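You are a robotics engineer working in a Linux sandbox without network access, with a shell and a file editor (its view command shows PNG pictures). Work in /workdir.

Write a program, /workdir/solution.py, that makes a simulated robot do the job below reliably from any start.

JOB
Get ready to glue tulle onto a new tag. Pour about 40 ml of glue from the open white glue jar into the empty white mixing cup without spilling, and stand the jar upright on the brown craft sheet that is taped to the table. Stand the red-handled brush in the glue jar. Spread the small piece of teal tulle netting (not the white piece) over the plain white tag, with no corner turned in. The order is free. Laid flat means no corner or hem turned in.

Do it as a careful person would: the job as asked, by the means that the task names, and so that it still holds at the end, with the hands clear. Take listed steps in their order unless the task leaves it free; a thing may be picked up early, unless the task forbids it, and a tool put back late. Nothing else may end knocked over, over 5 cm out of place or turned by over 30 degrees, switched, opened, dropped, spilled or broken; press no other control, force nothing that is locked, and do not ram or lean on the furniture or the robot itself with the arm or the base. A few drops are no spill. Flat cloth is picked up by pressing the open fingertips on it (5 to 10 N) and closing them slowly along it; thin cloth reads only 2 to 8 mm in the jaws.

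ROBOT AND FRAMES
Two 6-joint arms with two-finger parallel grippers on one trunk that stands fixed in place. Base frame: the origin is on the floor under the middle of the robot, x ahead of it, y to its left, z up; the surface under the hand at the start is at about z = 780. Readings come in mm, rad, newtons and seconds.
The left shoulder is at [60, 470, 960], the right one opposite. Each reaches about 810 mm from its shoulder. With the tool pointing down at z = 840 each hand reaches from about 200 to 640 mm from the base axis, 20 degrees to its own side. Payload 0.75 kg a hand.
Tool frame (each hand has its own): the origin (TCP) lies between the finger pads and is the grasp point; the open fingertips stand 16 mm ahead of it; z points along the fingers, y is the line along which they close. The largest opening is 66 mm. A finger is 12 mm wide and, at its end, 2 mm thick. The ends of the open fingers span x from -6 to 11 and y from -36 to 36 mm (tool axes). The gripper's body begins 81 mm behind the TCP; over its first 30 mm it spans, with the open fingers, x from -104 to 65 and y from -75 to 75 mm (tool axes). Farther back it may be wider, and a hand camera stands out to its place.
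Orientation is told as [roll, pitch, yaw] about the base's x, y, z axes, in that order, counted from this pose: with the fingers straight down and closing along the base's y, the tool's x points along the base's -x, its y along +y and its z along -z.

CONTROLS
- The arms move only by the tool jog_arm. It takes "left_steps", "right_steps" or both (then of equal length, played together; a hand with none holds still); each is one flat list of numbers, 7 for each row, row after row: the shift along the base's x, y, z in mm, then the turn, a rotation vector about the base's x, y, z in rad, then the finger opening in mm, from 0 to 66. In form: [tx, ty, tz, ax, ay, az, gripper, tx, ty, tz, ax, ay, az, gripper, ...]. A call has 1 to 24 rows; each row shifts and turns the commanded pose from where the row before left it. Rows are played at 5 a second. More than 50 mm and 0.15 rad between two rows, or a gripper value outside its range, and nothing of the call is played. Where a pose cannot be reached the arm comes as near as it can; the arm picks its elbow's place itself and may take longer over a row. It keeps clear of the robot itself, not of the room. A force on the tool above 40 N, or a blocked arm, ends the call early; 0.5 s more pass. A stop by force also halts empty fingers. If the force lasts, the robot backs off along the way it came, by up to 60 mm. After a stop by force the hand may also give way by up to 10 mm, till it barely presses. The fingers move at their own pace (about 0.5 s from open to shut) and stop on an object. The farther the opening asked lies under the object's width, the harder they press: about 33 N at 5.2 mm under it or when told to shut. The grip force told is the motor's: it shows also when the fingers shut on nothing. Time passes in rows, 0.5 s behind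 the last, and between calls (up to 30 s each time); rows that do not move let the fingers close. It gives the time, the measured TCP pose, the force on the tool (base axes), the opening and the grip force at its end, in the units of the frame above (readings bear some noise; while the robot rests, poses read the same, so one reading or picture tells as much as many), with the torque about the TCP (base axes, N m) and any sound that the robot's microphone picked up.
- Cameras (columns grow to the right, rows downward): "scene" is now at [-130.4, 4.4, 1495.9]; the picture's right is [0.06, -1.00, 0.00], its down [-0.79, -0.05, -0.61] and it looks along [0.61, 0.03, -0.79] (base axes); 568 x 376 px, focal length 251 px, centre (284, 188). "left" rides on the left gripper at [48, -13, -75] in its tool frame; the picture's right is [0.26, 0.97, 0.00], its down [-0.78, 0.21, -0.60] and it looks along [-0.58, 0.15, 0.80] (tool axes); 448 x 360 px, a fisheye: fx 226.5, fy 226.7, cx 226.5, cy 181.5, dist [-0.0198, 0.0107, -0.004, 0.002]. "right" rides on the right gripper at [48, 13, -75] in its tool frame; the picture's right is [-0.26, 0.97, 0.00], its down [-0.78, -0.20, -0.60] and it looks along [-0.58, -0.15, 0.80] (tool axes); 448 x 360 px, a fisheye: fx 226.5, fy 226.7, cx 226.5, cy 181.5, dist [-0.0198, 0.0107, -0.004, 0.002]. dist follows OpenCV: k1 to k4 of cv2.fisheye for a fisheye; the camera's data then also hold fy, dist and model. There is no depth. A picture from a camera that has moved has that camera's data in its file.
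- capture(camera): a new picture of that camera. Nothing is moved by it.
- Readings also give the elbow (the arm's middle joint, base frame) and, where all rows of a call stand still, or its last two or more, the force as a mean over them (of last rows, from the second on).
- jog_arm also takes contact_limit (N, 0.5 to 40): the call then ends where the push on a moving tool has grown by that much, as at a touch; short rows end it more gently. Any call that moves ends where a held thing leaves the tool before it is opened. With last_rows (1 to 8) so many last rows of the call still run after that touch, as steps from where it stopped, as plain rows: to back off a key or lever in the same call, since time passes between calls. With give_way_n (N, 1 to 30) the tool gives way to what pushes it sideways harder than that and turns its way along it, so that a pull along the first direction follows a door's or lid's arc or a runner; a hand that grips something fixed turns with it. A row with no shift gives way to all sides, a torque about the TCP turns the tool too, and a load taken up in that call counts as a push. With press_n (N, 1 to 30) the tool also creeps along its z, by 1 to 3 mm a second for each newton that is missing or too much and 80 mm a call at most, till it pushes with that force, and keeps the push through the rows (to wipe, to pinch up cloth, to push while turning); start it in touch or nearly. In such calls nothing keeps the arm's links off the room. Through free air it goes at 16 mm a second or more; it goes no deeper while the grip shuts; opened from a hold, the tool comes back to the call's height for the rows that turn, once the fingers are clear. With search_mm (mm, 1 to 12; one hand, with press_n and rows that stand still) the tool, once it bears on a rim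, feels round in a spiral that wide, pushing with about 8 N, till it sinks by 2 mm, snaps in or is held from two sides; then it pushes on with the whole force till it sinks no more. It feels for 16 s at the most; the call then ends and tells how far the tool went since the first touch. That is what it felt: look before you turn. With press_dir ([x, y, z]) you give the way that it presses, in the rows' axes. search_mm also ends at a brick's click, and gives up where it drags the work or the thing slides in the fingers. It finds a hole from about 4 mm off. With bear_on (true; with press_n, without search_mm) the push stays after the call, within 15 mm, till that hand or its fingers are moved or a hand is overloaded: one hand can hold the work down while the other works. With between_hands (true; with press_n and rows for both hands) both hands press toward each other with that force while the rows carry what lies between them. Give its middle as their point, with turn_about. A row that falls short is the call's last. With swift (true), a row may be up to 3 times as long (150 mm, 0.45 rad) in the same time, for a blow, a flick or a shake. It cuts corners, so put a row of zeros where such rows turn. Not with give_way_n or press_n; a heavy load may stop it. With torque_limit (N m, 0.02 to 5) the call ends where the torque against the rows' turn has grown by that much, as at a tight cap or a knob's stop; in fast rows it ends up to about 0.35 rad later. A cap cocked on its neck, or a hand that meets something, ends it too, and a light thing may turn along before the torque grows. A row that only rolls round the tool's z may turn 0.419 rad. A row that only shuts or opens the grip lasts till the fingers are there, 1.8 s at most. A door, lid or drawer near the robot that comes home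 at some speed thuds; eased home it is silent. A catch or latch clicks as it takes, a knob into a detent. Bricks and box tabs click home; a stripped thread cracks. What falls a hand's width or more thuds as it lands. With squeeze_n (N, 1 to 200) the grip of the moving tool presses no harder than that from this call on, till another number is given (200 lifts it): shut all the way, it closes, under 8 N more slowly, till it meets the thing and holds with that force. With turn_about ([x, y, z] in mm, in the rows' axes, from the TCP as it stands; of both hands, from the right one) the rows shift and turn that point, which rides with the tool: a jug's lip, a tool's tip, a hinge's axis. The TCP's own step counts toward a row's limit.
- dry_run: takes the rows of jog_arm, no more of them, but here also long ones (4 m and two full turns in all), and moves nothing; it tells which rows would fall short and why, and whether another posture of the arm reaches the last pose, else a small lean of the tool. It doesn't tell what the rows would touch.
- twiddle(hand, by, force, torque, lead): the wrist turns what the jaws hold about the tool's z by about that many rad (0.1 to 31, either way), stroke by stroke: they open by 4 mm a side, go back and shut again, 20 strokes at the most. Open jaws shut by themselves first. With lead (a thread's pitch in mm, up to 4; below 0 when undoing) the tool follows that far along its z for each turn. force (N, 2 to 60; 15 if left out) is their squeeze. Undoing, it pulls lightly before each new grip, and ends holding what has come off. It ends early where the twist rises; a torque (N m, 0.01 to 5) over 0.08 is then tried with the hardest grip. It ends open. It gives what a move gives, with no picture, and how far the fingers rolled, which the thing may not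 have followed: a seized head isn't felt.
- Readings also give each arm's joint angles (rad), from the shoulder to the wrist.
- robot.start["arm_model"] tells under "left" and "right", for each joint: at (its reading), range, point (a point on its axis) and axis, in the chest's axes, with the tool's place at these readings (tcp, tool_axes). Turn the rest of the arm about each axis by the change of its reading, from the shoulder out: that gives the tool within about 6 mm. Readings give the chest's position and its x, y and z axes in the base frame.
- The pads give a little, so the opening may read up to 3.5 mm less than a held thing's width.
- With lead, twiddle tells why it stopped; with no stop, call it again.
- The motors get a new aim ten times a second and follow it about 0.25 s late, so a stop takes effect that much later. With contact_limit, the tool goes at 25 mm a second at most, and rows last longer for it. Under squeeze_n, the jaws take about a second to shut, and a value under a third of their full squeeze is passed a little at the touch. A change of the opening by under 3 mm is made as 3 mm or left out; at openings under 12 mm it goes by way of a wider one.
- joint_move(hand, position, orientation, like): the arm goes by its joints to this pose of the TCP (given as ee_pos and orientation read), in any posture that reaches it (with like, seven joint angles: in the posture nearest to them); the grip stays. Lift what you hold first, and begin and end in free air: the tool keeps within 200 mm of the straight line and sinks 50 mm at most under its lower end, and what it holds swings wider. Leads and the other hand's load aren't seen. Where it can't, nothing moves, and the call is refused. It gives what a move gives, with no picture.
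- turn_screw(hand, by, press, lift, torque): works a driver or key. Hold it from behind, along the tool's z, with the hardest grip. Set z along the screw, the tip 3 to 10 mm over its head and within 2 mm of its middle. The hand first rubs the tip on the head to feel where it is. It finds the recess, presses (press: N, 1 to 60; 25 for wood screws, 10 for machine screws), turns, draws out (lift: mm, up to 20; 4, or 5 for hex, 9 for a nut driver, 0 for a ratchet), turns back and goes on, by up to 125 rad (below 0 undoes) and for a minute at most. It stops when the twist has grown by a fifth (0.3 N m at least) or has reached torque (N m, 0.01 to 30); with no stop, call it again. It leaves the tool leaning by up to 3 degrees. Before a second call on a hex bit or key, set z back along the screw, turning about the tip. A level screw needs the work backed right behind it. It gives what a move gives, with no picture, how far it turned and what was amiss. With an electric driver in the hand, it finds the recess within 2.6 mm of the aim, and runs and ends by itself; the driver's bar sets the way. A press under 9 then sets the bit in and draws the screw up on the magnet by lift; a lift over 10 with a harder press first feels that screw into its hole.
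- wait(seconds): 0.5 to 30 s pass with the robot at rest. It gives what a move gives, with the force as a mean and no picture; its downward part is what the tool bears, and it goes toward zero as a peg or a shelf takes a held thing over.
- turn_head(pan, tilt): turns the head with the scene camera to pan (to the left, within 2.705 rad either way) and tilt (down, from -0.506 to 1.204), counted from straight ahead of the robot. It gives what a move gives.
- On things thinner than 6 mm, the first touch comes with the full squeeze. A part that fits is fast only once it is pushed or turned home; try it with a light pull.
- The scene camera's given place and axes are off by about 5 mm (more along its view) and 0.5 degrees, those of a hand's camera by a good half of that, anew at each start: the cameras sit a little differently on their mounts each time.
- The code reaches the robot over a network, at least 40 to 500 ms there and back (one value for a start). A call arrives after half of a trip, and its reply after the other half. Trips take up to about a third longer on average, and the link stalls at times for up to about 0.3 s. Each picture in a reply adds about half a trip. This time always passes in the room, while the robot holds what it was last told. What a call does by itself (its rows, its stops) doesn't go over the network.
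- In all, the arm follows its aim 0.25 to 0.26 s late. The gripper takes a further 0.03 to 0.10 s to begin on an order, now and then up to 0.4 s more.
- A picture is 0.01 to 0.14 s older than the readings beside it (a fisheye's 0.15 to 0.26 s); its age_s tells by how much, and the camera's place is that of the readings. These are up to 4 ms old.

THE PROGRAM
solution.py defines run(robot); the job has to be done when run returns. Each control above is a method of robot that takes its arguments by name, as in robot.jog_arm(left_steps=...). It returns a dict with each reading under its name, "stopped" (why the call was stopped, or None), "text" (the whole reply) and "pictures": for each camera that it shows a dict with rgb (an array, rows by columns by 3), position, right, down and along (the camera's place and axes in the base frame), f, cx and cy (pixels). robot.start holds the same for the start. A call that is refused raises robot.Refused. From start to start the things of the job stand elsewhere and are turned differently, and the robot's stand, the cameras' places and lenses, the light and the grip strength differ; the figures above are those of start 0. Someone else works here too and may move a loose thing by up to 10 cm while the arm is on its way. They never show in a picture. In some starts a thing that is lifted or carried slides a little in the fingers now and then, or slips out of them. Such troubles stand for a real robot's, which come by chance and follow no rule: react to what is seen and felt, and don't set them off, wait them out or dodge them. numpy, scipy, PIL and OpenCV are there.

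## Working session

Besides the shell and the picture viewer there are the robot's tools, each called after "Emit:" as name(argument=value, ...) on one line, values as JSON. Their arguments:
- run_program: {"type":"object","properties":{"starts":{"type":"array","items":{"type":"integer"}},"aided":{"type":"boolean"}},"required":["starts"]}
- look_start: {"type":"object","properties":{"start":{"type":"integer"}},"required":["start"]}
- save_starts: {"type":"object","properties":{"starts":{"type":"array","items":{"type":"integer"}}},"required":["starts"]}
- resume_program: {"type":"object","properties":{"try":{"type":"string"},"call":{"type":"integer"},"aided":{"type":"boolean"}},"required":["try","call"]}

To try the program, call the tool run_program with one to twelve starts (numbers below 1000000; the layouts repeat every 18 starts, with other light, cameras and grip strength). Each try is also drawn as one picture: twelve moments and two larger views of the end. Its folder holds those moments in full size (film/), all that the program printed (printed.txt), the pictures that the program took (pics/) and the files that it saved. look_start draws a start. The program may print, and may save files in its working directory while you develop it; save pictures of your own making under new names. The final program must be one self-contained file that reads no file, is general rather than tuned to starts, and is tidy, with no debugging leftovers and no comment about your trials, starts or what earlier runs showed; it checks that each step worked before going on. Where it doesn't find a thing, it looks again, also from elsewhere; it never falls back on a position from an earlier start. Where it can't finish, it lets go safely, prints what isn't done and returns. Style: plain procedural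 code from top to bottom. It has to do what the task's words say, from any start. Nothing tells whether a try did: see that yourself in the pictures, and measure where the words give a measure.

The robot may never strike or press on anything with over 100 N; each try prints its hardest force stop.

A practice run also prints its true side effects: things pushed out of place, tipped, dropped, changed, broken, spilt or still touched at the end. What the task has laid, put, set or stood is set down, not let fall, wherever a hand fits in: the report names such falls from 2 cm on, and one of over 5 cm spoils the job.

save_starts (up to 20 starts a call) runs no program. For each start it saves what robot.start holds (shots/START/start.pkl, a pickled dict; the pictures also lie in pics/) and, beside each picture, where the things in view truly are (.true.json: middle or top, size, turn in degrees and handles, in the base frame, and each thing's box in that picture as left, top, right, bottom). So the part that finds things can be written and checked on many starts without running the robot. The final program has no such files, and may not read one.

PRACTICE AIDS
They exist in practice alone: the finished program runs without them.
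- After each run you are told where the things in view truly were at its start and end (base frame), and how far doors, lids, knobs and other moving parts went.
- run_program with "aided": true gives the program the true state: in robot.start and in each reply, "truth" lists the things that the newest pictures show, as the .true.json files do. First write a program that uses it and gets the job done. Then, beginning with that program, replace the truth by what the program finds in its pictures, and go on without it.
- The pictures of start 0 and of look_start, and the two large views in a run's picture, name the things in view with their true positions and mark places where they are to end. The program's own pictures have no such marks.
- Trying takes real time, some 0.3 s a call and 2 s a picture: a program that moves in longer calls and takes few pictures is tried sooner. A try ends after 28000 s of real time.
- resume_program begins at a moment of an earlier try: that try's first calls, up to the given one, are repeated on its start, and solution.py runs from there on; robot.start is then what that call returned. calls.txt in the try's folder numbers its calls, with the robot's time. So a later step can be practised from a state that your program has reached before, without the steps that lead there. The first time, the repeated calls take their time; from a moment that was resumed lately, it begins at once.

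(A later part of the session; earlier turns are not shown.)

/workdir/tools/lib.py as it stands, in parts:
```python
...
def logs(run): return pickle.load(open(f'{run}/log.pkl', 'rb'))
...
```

```bash
cd /workdir; cat tools/e18.py; ls runs | tail -30; ls tools
```

```text
def press_rows(robot, hand, widths, force):
    STATE['grip'][hand] = float(widths[-1])
    STATE['reply'] = robot.jog_arm(**{hand + '_steps': [float(v) for w in widths for v in (0, 0, 0, 0, 0, 0, w)]}, press_n=force, press_dir=[0, 0, -1])
    if STATE['reply']['stopped']: note('  PRESS STOP', STATE['reply']['stopped'][:80])
def corner_offset(picture, corner, a, b):
    shades = against_table(picture, corner)
    clear = cv2.erode((shades[..., GREY] > -1.0).astype(np.uint8), disc(3)) > 0
    flat = sample(picture, grid(corner, 40, 0.5, a, b), np.where(clear, teal(shades), np.nan))
    sums, counts = cv2.integral(np.nan_to_num(flat).astype(np.float64)), cv2.integral(np.isfinite(flat).astype(np.float64))
    k = np.arange(50, 111); r, c = k[:, None], k[None, :]
    def box(t, r0, r1, c0, c1): return t[r1, c1] - t[r0, c1] - t[r1, c0] + t[r0, c0]
    def mean(*x): return box(sums, *x) / np.maximum(box(counts, *x), 60)
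    score = mean(r - 48, r, c - 16, c) - mean(r - 48, r, c, c + 16) + mean(r - 16, r, c - 48, c) - mean(r, r + 16, c - 48, c)
    i, j = np.unravel_index(score.argmax(), score.shape)
    return ((k[j] - 80.5) * a + (k[i] - 80.5) * b) * 0.5 if score.max() > 0.03 else None
VARIANTS = [('c', 1, 12, 0), ('c', 3, 12, 0), ('e', 0, 9, 0), ('c', 1, 17, 0), ('c', 3, 17, 0), ('e', 0, 12, 0)]
def plain_run(robot):
    STATE.update(reply=robot.start, grip={hand: 66.0 for hand in SHOULDER}, lag={hand: np.zeros(6) for hand in SHOULDER}, load={}, mount={}, seen={})
    first = int(robot.start['pictures']['left']['rgb'].sum()) % len(VARIANTS)
    park(robot, 'right'); c = np.array(truth('tulle piece')['centre']) if truth('tulle piece') else np.array([460., -30, 782])
    STATE['reply'] = robot.turn_head(pan=2, tilt=-0.5)
    STATE['mount']['left'] = fit_mount(look_at(robot, 'left', c, 215, D(-80)))[0]
    STATE['seen']['tulle'] = dict(at=c); h = 'left'
    for n in range(5):
        kind, k, inside, along = VARIANTS[(first + n) % len(VARIANTS)]; beside = 7
        STATE['grip'][h] = 66.0
        tulle = locate(robot, 'tulle', azimuth=D(-80)); t = truth('tulle piece'); K = np.array(t['own_corners'], float)
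        want = unit(((K[k] if kind == 'c' else (K[k] + K[k + 1]) / 2) - t['centre']) * [1, 1, 0])
        def feature(tulle):
            s = sorted(tulle['sides'], key=lambda s: -s[0] @ want)
            if kind == 'e': return s[0][0], s[0][1] + along * np.cross(UP, s[0][0]), None
            return unit(s[0][0] + s[1][0]), s[0][1] + s[1][1] - tulle['at'], (s[0][0], s[1][0])
        outward, point, ab = feature(tulle)
        plans = [(lean, way) for lean in range(0, 45, 2) for way in (1, -1) for axes in [attitude(angle_of(outward) + way * np.pi / 2, D(lean))]
                 if in_reach(h, tips_at(point, axes), axes) and in_reach(h, tips_at(point, axes) - HOVER * axes[:, 2], axes)]
        if not plans: note('no plan', kind, k); continue
        lean, way = plans[0]; axes = attitude(angle_of(outward) + way * np.pi / 2, D(lean)); STATE['grip'][h] = float(inside + beside)
        travel(robot, h, tips_at(point, axes) - HOVER * axes[:, 2], axes, floor=890.0)
        nearer = find_tulle(look(robot, h), tulle['at'], 40)
        if nearer: outward, point, ab = feature(nearer)
        point[2] = TABLE + 1
        def seen_offset(point):
            picture = look(robot, h)
            if kind == 'c': return corner_offset(picture, point, *ab)
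            o = side_offset(picture, point, outward); return None if o is None else o * outward
        for _ in range(3):
            low = tips_at(point - outward * (inside - beside) / 2, axes)
            move(robot, h, low + 22 * UP, axes, step=15, within=2)
            o = seen_offset(point)
            if o is None: note('  not seen'); o = np.zeros(3); break
            point = point + o
            if np.linalg.norm(o) < 5: break
        aim = low + o
        for again in range(3):
            move(robot, h, aim + (12 if again == 0 else 6) * UP, axes, step=5)
            press_rows(robot, h, [inside + beside] * 12, 2)
            p = pose(h)[0]; f = reading('left_contact_force'); point[2] = TABLE + 1 + p[2] - low[2] if again == 0 else point[2]
            if again == 0: low = low.copy(); z0 = p[2]
            o = seen_offset(point); point = point + (o if o is not None else 0)
            miss = (p - tips_at(point - outward * (inside - beside) / 2, axes)) * [1, 1, 0]; side = np.cross(UP, outward)
            note('  down z', p[2] - low[2], 'F', f, 'miss out/side', miss @ outward, miss @ side, o is not None, tuls())
            if again == 2 or abs(miss @ outward) < 2 and (kind == 'e' or abs(miss @ side) < 3): break
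            aim = np.r_[(aim - miss)[:2], p[2]]
            move(robot, h, p + 16 * UP, axes, step=8)
        press_rows(robot, h, [inside + beside] * 3 + [*np.repeat(np.arange(inside + beside - 4, 2, -4), 2), 0, 0, 0], 3)
        look(robot, h); w = opening(h); shut = tuls(); note('  shut', w, pose(h)[0] - p, reading('left_contact_force'), shut)
        base = pose(h)[0]; size = 1.35 if kind == 'c' else 1.0
        if w < 0.35:
            move(robot, h, base + 30 * UP, axes, step=8); look(robot, h)
        else:
            end = base + outward * 8
            move(robot, h, base + 40 * UP, axes, step=8)
            move(robot, h, end + size * (89 * UP - 75 * outward), axes, step=10); look(robot, h); note('  hang', opening(h), tuls())
            for a, up in ((60, 49), (20, 12)): move(robot, h, end + size * (up * UP - a * outward), axes, 8)
            move(robot, h, end + 4 * UP, axes, step=4, within=1.5); look(robot, h); note('  laid', opening(h), tuls())
            work_fingers(robot, h, [6, 12, 12]); look(robot, h); note('  open', tuls())
            move(robot, h, pose(h)[0] + 10 * UP + 10 * outward, axes, step=4); move(robot, h, pose(h)[0] + 50 * UP, axes, step=8); look(robot, h)
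        t = truth('tulle piece'); STATE['seen']['tulle'] = dict(at=np.array(t['centre'], float))
        note('RESULT', kind, k, inside, along, 'lean', lean, 'real', inside - miss @ outward, miss @ side, 'w', w, 'shut', shut.split('top')[1], '->', tuls().split(']', 1)[1])
        if t['lies_open'] < 0.96: break
    look_at(robot, h, np.array(t['centre'], float), 170, D(-80))
018_start20
018_start21
018_start22
018_start23
018_start26
018_start27
018_start29
018_start33
018_start34
018_start35
019_start0
019_start1
019_start4
019_start5
019_start8
019_start9
020_start0
020_start1
020_start3
020_start4
021_start0
021_start1
021_start10
021_start13
021_start4
021_start5
021_start6
021_start7
021_start8
021_start9
ba.py
base.py
e1.py
e10.py
e11.py
e12.py
e13.py
e14.py
e15.py
e16.py
e17.py
e18.py
e2.py
e3.py
e4.py
e5.py
e6.py
e7.py
e8.py
e9.py
ed.py
ev_tulle.py
fitmodel.py
geo.py
kin.py
lib.py
mont.py
plot.py
sheet.py
show.py
showlog.py
```

View /workdir/start0/pics/000_scene.png

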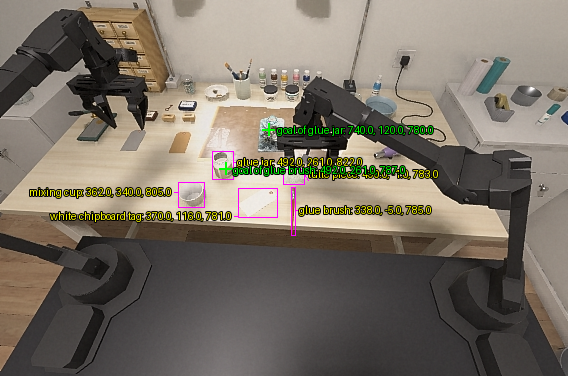

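```bash
cd /workdir && ls runs/020_start1 && cat runs/020_start1/dev.txt | cut -c1-220 | sed -n 1,200p | head -120; python3 - <<'E'
exec(open('tools/lib.py').read())
L=logs('runs/020_start1')
import json
for t in L[3]['truth']: print(json.dumps(t)[:420])
E
```

```text
calls.txt
dev.txt
film
film.png
log.pkl
pics
printed.txt
solution.py
31s#5 mount [0.80 0.80 -2.20] [0.23 0.23 0.27]
31s#5   survey jar [449.7 455.8 865.0] 1.22 err[-9.3 9.8]
31s#5   survey cup [307.6 277.4 845.6] 0.27 err[-0.38 6.4]
31s#5   survey tag [445.1 141.5 788.1] 0.55 err[-2.94 12.5]
31s#5   survey tulle [441.5 -33.9 782.0] 0.98 err[1.55 17.1]
31s#5   survey brush [270.4 -50.7 754.0] 1.00 err[-17.6 4.3]
35s#6   notice tulle ([440.8 -37.2 782.0], 1.00) err[0.79 13.8]
35s#6 pinch 3.7 [-0.99 -0.15 0.00] 12.0 4512.0 (68.1, 71.2) T[440.0 -51.0 783.0] cz [0, 1, 1, 2] top 9.0 open 0.99
37s#7   notice tulle ([441.0 -37.0 782.0], 1.00) err[0.98 14.0]
41s#8   side offset 2.25
44s#8   touch -3.0 -0.32 [3.1 -5.5 5.5]
46s#8   touched -10.0 6.2 [6.5 -9.2 10.3]
46s#9   down -0.68 -0.25 T[441.0 -53.0 782.0] cz [0, 2, 1, 3] top 12.0 open 0.98
50s#9   shut 1.30 T[428.0 -59.0 787.0] cz [0, 5, 1, 32] top 32.0 open 0.78
54s#9 draw (1.79, 1.29)
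65s#10   notice tag ([448.7 139.2 782.7], 0.60) err[0.75 10.2]
77s#11   laid T[461.0 135.0 789.0] cz [6, 1, 2, 28] top 28.0 open 0.8 [-2.50 1.90 -8.5]
86s#12   notice tag ([447.1 139.2 780.6], 0.65) err[-0.91 10.2]
86s#12   notice tulle ([463.7 153.6 782.0], 0.45) err[2.67 18.6]
86s#12 SPREAD -2.11 21.9 0.45 (66.7, 66.3) T[461.0 135.0 788.0] cz [9, 1, 1, 19] top 19.0 open 0.87 off[2.54 14.1]
86s#12 TROUBLE the tulle doesn't lie open over the tag
90s#13   notice tulle None 
92s#14   notice tulle ([465.1 161.9 782.0], 0.45) err[4.1 26.9]
95s#15   notice tulle None 
97s#16   notice tulle ([467.9 158.1 782.0], 0.58) err[6.9 23.1]
100s#17   notice tulle None 
102s#18   notice tulle ([464.0 162.3 782.0], 0.48) err[2.99 27.3]
105s#19   notice tulle None 
108s#20   notice tulle ([462.6 159.0 782.0], 0.47) err[1.64 24.0]
110s#21   notice tulle ([464.4 154.2 782.0], 0.47) err[3.4 19.2]
110s#21 pinch -2.96 [-0.97 -0.22 0.00] 0.00 2118.0 (68.0, 64.6) T[461.0 135.0 788.0] cz [9, 1, 1, 19] top 19.0 open 0.87
112s#22   notice tulle ([472.9 155.2 782.0], 0.57) err[11.9 20.2]
116s#23   side offset 3.8
119s#23   touch -3.0 3.2 [6.4 -4.6 9.0]
120s#23   touched -6.8 6.9 [6.0 -3.4 15.0]
120s#24   down -3.3 1.75 T[463.0 134.0 785.0] cz [13, 1, 7, 7] top 15.0 open 0.94
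126s#24   shut 1.30 T[459.0 136.0 790.0] cz [12, 28, 8, 21] top 34.0 open 0.67
129s#24 draw (1.79, 1.29)
139s#25   notice tag ([440.3 135.5 780.1], 0.71) err[1.33 9.5]
152s#26   laid T[468.0 125.0 790.0] cz [11, 23, 17, 19] top 30.0 open 0.73 [-3.4 2.50 -7.5]
162s#27   notice tag ([438.4 136.4 780.0], 0.57) err[-0.60 10.4]
162s#27   notice tulle None 
162s#27 TROUBLE the tulle doesn't lie open over the tag
165s#28   notice tulle None 
168s#29   notice tulle None 
171s#30   notice tulle None 
173s#31   notice tulle None 
176s#32   notice tulle ([700.9 84.2 782.0], 0.56) err[232.9 -41.8]
179s#33   notice tulle None 
185s#34   notice tulle None 
187s#35   notice tulle None 
191s#36   notice tulle None 
193s#37   notice tulle None 
196s#38   notice tulle None 
199s#39   notice tulle ([535.5 -264.5 782.0], 0.42) err[67.5 -390.5]
202s#40   notice tulle None 
202s#40 TROUBLE the tulle was not found
205s#41   notice tulle None 
208s#42   notice tulle None 
210s#43   notice tulle None 
213s#44   notice tulle None 
215s#45   notice tulle None 
224s#46   notice tulle None 
226s#47   notice tulle None 
230s#48   notice tulle None 
233s#49   notice tulle None 
235s#50   notice tulle None 
238s#51   notice tulle ([537.0 -266.4 782.0], 0.41) err[69.0 -392.4]
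242s#52   notice tulle None 
242s#52 TROUBLE the tulle was not found
244s#53   notice tulle None 
246s#54   notice tulle None 
249s#55   notice tulle None 
252s#56   notice tulle None 
254s#57   notice tulle None 
262s#58   notice tulle None 
265s#59   notice tulle ([694.0 121.5 782.0], 0.66) err[226.0 -4.5]
269s#60   notice tulle None 
273s#61   notice tulle None 
276s#62   notice tulle None 
279s#63   notice tulle None 
281s#64   notice tulle ([536.6 -265.2 782.0], 0.42) err[68.6 -391.2]
285s#65   notice tulle None 
285s#65 TROUBLE the tulle was not found
287s#66   notice tulle None 
290s#67   notice tulle None 
292s#68   notice tulle None 
295s#69   notice tulle None 
298s#70   notice tulle None 
306s#71   notice tulle None 
309s#72   notice tulle None 
312s#73   notice tulle ([470.2 144.5 782.0], 0.40) err[2.21 18.5]
315s#74   notice tulle None 
318s#75   notice tulle None 
321s#76   notice tulle None 
323s#77   notice tulle ([536.0 -263.5 782.0], 0.41) err[68.0 -389.5]
327s#78   notice tulle None 
327s#78 TROUBLE the tulle was not found
332s#79   notice bare spot ([576.5 187.1 780.0], -0.02) err[-113.5 117.1]
337s#80   notice jar ([449.7 452.8 875.9], 1.15) err[-9.3 6.8]
343s#81   crust [451.6 439.8 862.4] [1.86 -13.0 -2.57] 0.67 0.27
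347s#82   crust [454.2 438.5 863.7] [2.58 -1.28 1.31] 0.55 0.36
350s#83   crust [454.7 438.4 864.9] [0.53 -0.08 1.13] 0.56 0.32
353s#83 jar shut 55.9 [32.3] [-1.19 -0.23 -6.8]
356s#84   grip [1.63 -0.78 3.7] 0.29 53.7 J[457.0 446.0 900.0] tilt 3
363s#85   notice cup ([298.9 279.4 832.9], 0.20) err[-9.1 8.4]
370s#86   grip [2.41 -0.77 2.88] 0.26 53.2 J[329.0 309.0 886.0] tilt 27
370s#86   rim [5.3 -1.43 -0.19] 0.65
370s#86 tilt 30.0 volume 0.00 0.57
373s#87   grip [2.33 -0.70 2.88] 0.25 53.2 J[335.0 309.0 882.0] tilt 32
373s#87   rim [1.49 -0.07 0.40] 0.77
373s#87 tilt 35.0 volume 0.00 0.53
376s#88   grip [2.43 -0.92 2.27] 0.24 53.2 J[335.0 309.0 880.0] tilt 35
376s#88   rim [0.75 0.06 0.30] 0.84
376s#88 tilt 37.5 volume 0.00 0.64
379s#89   grip [2.90 -0.90 2.17] 0.23 53.2 J[336.0 310.0 877.0] tilt 37
379s#89   rim [0.59 -0.46 -0.38] 0.79
379s#89 tilt 40.0 volume 0.00 0.53
382s#90   grip [3.1 -1.04 1.85] 0.22 53.2 J[337.0 309.0 877.0] tilt 39
382s#90   rim [0.53 -0.17 -0.19] 0.84
{"name": "glue jar", "centre": [459.0, 446.0, 822.0], "size": [68.0, 67.0, 85.0], "yaw": -43.0, "tilt": 0, "foot_top_z": [780.0, 865.0]}
{"name": "mixing cup", "centre": [308.0, 271.0, 805.0], "size": [80.0, 78.0, 51.0], "yaw": -146.0, "tilt": 0, "foot_top_z": [780.0, 831.0]}
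{"name": "craft sheet", "top": [690.0, 70.0, 780.0], "size": [520.0, 340.0], "yaw": -90.0}
{"name": "glue brush", "centre": [288.0, -55.0, 785.0], "size": [11.0, 10.0, 185.0], "yaw": -90.0, "tilt": 91, "foot_top_z": [776.0, 793.0]}
{"name": "tulle piece", "centre": [440.0, -51.0, 783.0], "corners": [[480.0, -84.0, 781.0], [468.0, -9.0, 782.0], [400.0, -20.0, 780.0], [411.0, -92.0, 781.0]], "top_z": 789.0, "own_corners": [[400.0, -20.0, 780.0], [411.0, -92.0, 781.0], [480.0, -84.0, 781.0], [468.0, -9.0, 782.0]], "lies_open": 0.99}
{"name": "white chipboard tag", "top": [448.0, 129.0, 781.0], "size": [60.0, 110.0], "yaw": -145.0}
{"name": "white chipboard tag", "centre": [448.0, 129.0, 781.0], "size": [66.0, 132.0, 2.0], "yaw": -145.0, "tilt": 0, "foot_top_z": [780.0, 781.0]}
{"name": "tulle piece", "centre": [638.0, 291.0, 783.0], "corners": [[700.0, 238.0, 781.0], [697.0, 345.0, 782.0], [575.0, 336.0, 781.0], [578.0, 239.0, 781.0]], "top_z": 792.0, "own_corners": [[575.0, 336.0, 781.0], [578.0, 239.0, 781.0], [700.0, 238.0, 781.0], [697.0, 345.0, 782.0]], "lies_open": 0.92}
{"name": "decorated tag", "centre": [685.0, 49.0, 792.0], "size": [116.0, 242.0, 22.0], "yaw": -87.0, "tilt": 0, "foot_top_z": [780.0, 803.0]}
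{"name": "brown chipboard tag", "centre": [600.0, 430.0, 781.0], "size": [66.0, 132.0, 2.0], "yaw": -87.0, "tilt": 0, "foot_top_z": [780.0, 781.0]}
{"name": "heat tool", "centre": [597.0, -479.0, 805.0], "size": [248.0, 47.0, 50.0], "yaw": -65.0, "tilt": 0, "foot_top_z": [780.0, 830.0]}
```

```bash
cd /workdir && ls shots | tr '\n' ' '; python3 - <<'E'
import json,glob,numpy as np,cv2,pickle
rows={}
for s in range(18):
    T={}
    for f in glob.glob(f'shots/{s}/**/*.true.json',recursive=True):
        d=json.load(open(f)); d=d if isinstance(d,list) else d.get('things',d)
        for t in d:
            if 'centre' in t and not (t['name']=='tulle piece' and t['centre'][0]>560): T[t['name']]=t
            if t['name']=='craft sheet': T[t['name']]=t
    rows[s]=T
    g=lambda n:(T[n].get('centre') or T[n]['top'])[:2] if n in T else None
    print(s,'tulle',g('tulle piece'),'tag',g('white chipboard tag'),T.get('white chipboard tag',{}).get('yaw'),'jar',g('glue jar'),'cup',g('mixing cup'),'brush',g('glue brush'),T.get('glue brush',{}).get('yaw'),'sheet',g('craft sheet'))
pickle.dump(rows,open('tools/layouts.pkl','wb'))
E
```

```text
0 1 10 11 12 13 14 15 16 17 2 3 4 5 6 7 8 9 0 tulle [490.0, -1.0] tag [370.0, 116.0] -138.0 jar [492.0, 261.0] cup [362.0, 340.0] brush [338.0, -5.0] -90.0 sheet [740.0, 120.0]
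1 tulle [440.0, -51.0] tag [448.0, 129.0] -145.0 jar [459.0, 446.0] cup [308.0, 271.0] brush [288.0, -55.0] -90.0 sheet [690.0, 70.0]
2 tulle [490.0, -51.0] tag [451.0, 74.0] -76.0 jar [502.0, 291.0] cup [491.0, 174.0] brush [338.0, -55.0] -90.0 sheet [740.0, 70.0]
3 tulle [440.0, -151.0] tag [353.0, 182.0] 12.0 jar [483.0, 422.0] cup [300.0, 343.0] brush [288.0, -155.0] -90.0 sheet [690.0, -30.0]
4 tulle [490.0, -51.0] tag [472.0, 180.0] 93.0 jar [504.0, 298.0] cup [361.0, 402.0] brush [338.0, -55.0] -90.0 sheet [740.0, 70.0]
5 tulle [490.0, -1.0] tag [345.0, 95.0] 15.0 jar [394.0, 213.0] cup [351.0, 367.0] brush [338.0, -5.0] -90.0 sheet [740.0, 120.0]
6 tulle [440.0, -51.0] tag [377.0, 74.0] -86.0 jar [405.0, 181.0] cup [359.0, 297.0] brush [288.0, -55.0] -90.0 sheet [690.0, 70.0]
7 tulle [440.0, -51.0] tag [464.0, 196.0] -22.0 jar [437.0, 342.0] cup [314.0, 261.0] brush [288.0, -55.0] -90.0 sheet [690.0, 70.0]
8 tulle [490.0, -1.0] tag [419.0, 120.0] -44.0 jar [487.0, 345.0] cup [320.0, 322.0] brush [338.0, -5.0] -90.0 sheet [740.0, 120.0]
9 tulle [490.0, -51.0] tag [455.0, 140.0] -141.0 jar [499.0, 396.0] cup [348.0, 353.0] brush [338.0, -55.0] -90.0 sheet [740.0, 70.0]
10 tulle [440.0, -51.0] tag [433.0, 109.0] 47.0 jar [419.0, 249.0] cup [309.0, 356.0] brush [288.0, -55.0] -90.0 sheet [690.0, 70.0]
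11 tulle [440.0, -151.0] tag [352.0, 313.0] 139.0 jar [423.0, 470.0] cup [271.0, 485.0] brush [288.0, -155.0] -90.0 sheet [690.0, -30.0]
12 tulle [440.0, -151.0] tag [353.0, 127.0] -144.0 jar [388.0, 258.0] cup [357.0, 429.0] brush [288.0, -155.0] -90.0 sheet [690.0, -30.0]
13 tulle [440.0, -51.0] tag [343.0, 151.0] 95.0 jar [421.0, 244.0] cup [284.0, 288.0] brush [288.0, -55.0] -90.0 sheet [690.0, 70.0]
14 tulle [440.0, -51.0] tag [330.0, 206.0] 110.0 jar [463.0, 307.0] cup [425.0, 441.0] brush [288.0, -55.0] -90.0 sheet [690.0, 70.0]
15 tulle [440.0, -51.0] tag [450.0, 74.0] 106.0 jar [443.0, 182.0] cup [287.0, 153.0] brush [288.0, -55.0] -90.0 sheet [690.0, 70.0]
16 tulle [440.0, -1.0] tag [342.0, 116.0] -80.0 jar [463.0, 259.0] cup [352.0, 231.0] brush [288.0, -5.0] -90.0 sheet [690.0, 120.0]
17 tulle [490.0, -51.0] tag [488.0, 69.0] -179.0 jar [511.0, 201.0] cup [330.0, 199.0] brush [338.0, -55.0] -90.0 sheet [740.0, 70.0]
```

```bash
cd /workdir && python3 -c "import scipy,cv2,numpy;print(scipy.__version__,cv2.__version__,numpy.__version__)"; for s in 0 1 4 5 6 7 8 9 10 13; do echo == $s; grep -A6 -B4 "RESULT e" runs/021_start$s/dev.txt | grep -E "down z|RESULT e|shut " | cut -c1-170 | head -6; done
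```

```text
1.16.1 4.12.0 2.3.5
== 0
== 1
31s#5   shut 0.80 [-1.00 -0.60 -0.10] [-1.10 0.60 8.7] T[433.0 -54.0 783.0] cz [18, 1, 1, 3] top 18.0 open 0.94
54s#9 RESULT e 0 12 0 lean 12 real 10.3 2.07 w 0.80 shut  18.0 open 0.94 ->  cz [14, 0, 0, 1] top 14.0 open 0.67
== 4
== 5
29s#5   shut 1.00 [1.20 -1.50 -0.30] [-18.1 20.3 7.4] T[482.0 -3.0 782.0] cz [0, 3, 3, 4] top 9.0 open 0.91
49s#9 RESULT e 0 12 0 lean 12 real 12.0 -0.02 w 1.00 shut  9.0 open 0.91 ->  cz [1, 0, 2, 1] top 9.0 open 0.96
62s#13   down z -0.30 F [-6.5 11.4 7.1] miss out/side 11.1 9.2 True T[477.0 -4.0 783.0] cz [1, 2, 2, 2] top 10.0 open 0.96
69s#14   down z -0.70 F [5.6 -8.4 8.0] miss out/side 2.53 -2.14 True T[478.0 9.0 783.0] cz [2, 2, 4, 3] top 11.0 open 0.98
75s#15   down z -0.20 F [2.80 -4.7 9.6] miss out/side 2.69 1.13 True T[480.0 7.0 783.0] cz [1, 4, 3, 2] top 10.0 open 0.98
84s#16   shut 1.00 [1.30 1.00 -0.10] [1.70 -1.30 8.1] T[478.0 -1.00 783.0] cz [1, 0, 3, 2] top 10.0 open 0.94
== 6
46s#11   shut 0.70 [0.30 0.30 0.40] [-17.7 24.7 6.5] T[434.0 -57.0 783.0] cz [0, 1, 1, 4] top 9.0 open 0.94
69s#15 RESULT e 0 12 0 lean 12 real 13.9 4.0 w 0.70 shut  9.0 open 0.94 ->  cz [0, 0, 0, 0] top 11.0 open 0.67
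== 7
22s#4   down z -2.60 F [-0.30 0.40 9.8] miss out/side -1.92 4.7 True T[441.0 -51.0 783.0] cz [0, 1, 1, 2] top 10.0 open 0.99
25s#5   shut 0.00 [-0.10 -0.50 0.00] [1.70 -1.60 8.7] T[434.0 -53.0 784.0] cz [2, 1, 1, 4] top 12.0 open 0.92
27s#6 RESULT e 0 9 0 lean 14 real 10.9 4.7 w 0.00 shut  12.0 open 0.92 ->  cz [0, 1, 1, 4] top 11.0 open 0.96
39s#10   down z -1.91 F [1.60 -1.10 9.4] miss out/side -9.3 -2.31 True T[434.0 -52.0 782.0] cz [0, 2, 1, 3] top 9.0 open 0.98
45s#11   down z -1.81 F [-1.70 2.60 7.9] miss out/side 0.11 -3.7 True T[435.0 -54.0 782.0] cz [0, 3, 1, 4] top 9.0 open 0.99
50s#12   down z -1.81 F [-4.2 6.0 7.5] miss out/side 11.9 11.5 True T[433.0 -52.0 783.0] cz [0, 0, 1, 4] top 9.0 open 0.98
== 8
== 9
28s#6   shut 1.10 [2.60 -2.30 -0.10] [-0.80 0.00 7.9] T[485.0 -54.0 783.0] cz [4, 2, 0, 3] top 11.0 open 0.93
47s#10 RESULT e 0 9 0 lean 22 real 9.7 -0.09 w 1.10 shut  11.0 open 0.93 ->  cz [0, 1, 1, 3] top 10.0 open 0.96
59s#14   down z -0.83 F [-7.8 11.6 7.5] miss out/side -6.4 -4.2 True T[482.0 -65.0 782.0] cz [0, 2, 3, 3] top 9.0 open 1.0
64s#15   down z -0.83 F [-2.20 4.1 6.5] miss out/side 20.9 1.39 True T[481.0 -64.0 782.0] cz [0, 2, 1, 3] top 8.0 open 1.0
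70s#16   down z -0.63 F [12.7 -18.9 7.0] miss out/side 21.1 -1.06 True T[493.0 -58.0 782.0] cz [0, 2, 3, 3] top 9.0 open 1.0
76s#17   shut 1.40 [2.20 -1.30 0.20] [-5.9 7.2 8.0] T[486.0 -63.0 783.0] cz [0, 2, 0, 3] top 13.0 open 0.89
== 10
36s#6   shut 2.00 [1.10 -0.50 0.20] [9.0 -14.6 9.0] T[437.0 -56.0 784.0] cz [2, 0, 0, 3] top 9.0 open 0.94
56s#10 RESULT e 0 12 0 lean 12 real 13.1 -0.66 w 2.00 shut  9.0 open 0.94 ->  cz [0, 0, 1, 3] top 13.0 open 0.9
== 13
80s#18   shut 1.10 [1.80 -1.30 0.10] [10.6 -15.1 8.9] T[430.0 -54.0 784.0] cz [0, 5, 1, 11] top 11.0 open 0.91
99s#22 RESULT e 0 9 0 lean 14 real 8.6 0.94 w 1.10 shut  11.0 open 0.91 ->  cz [0, 0, 0, 8] top 11.0 open 0.66
```

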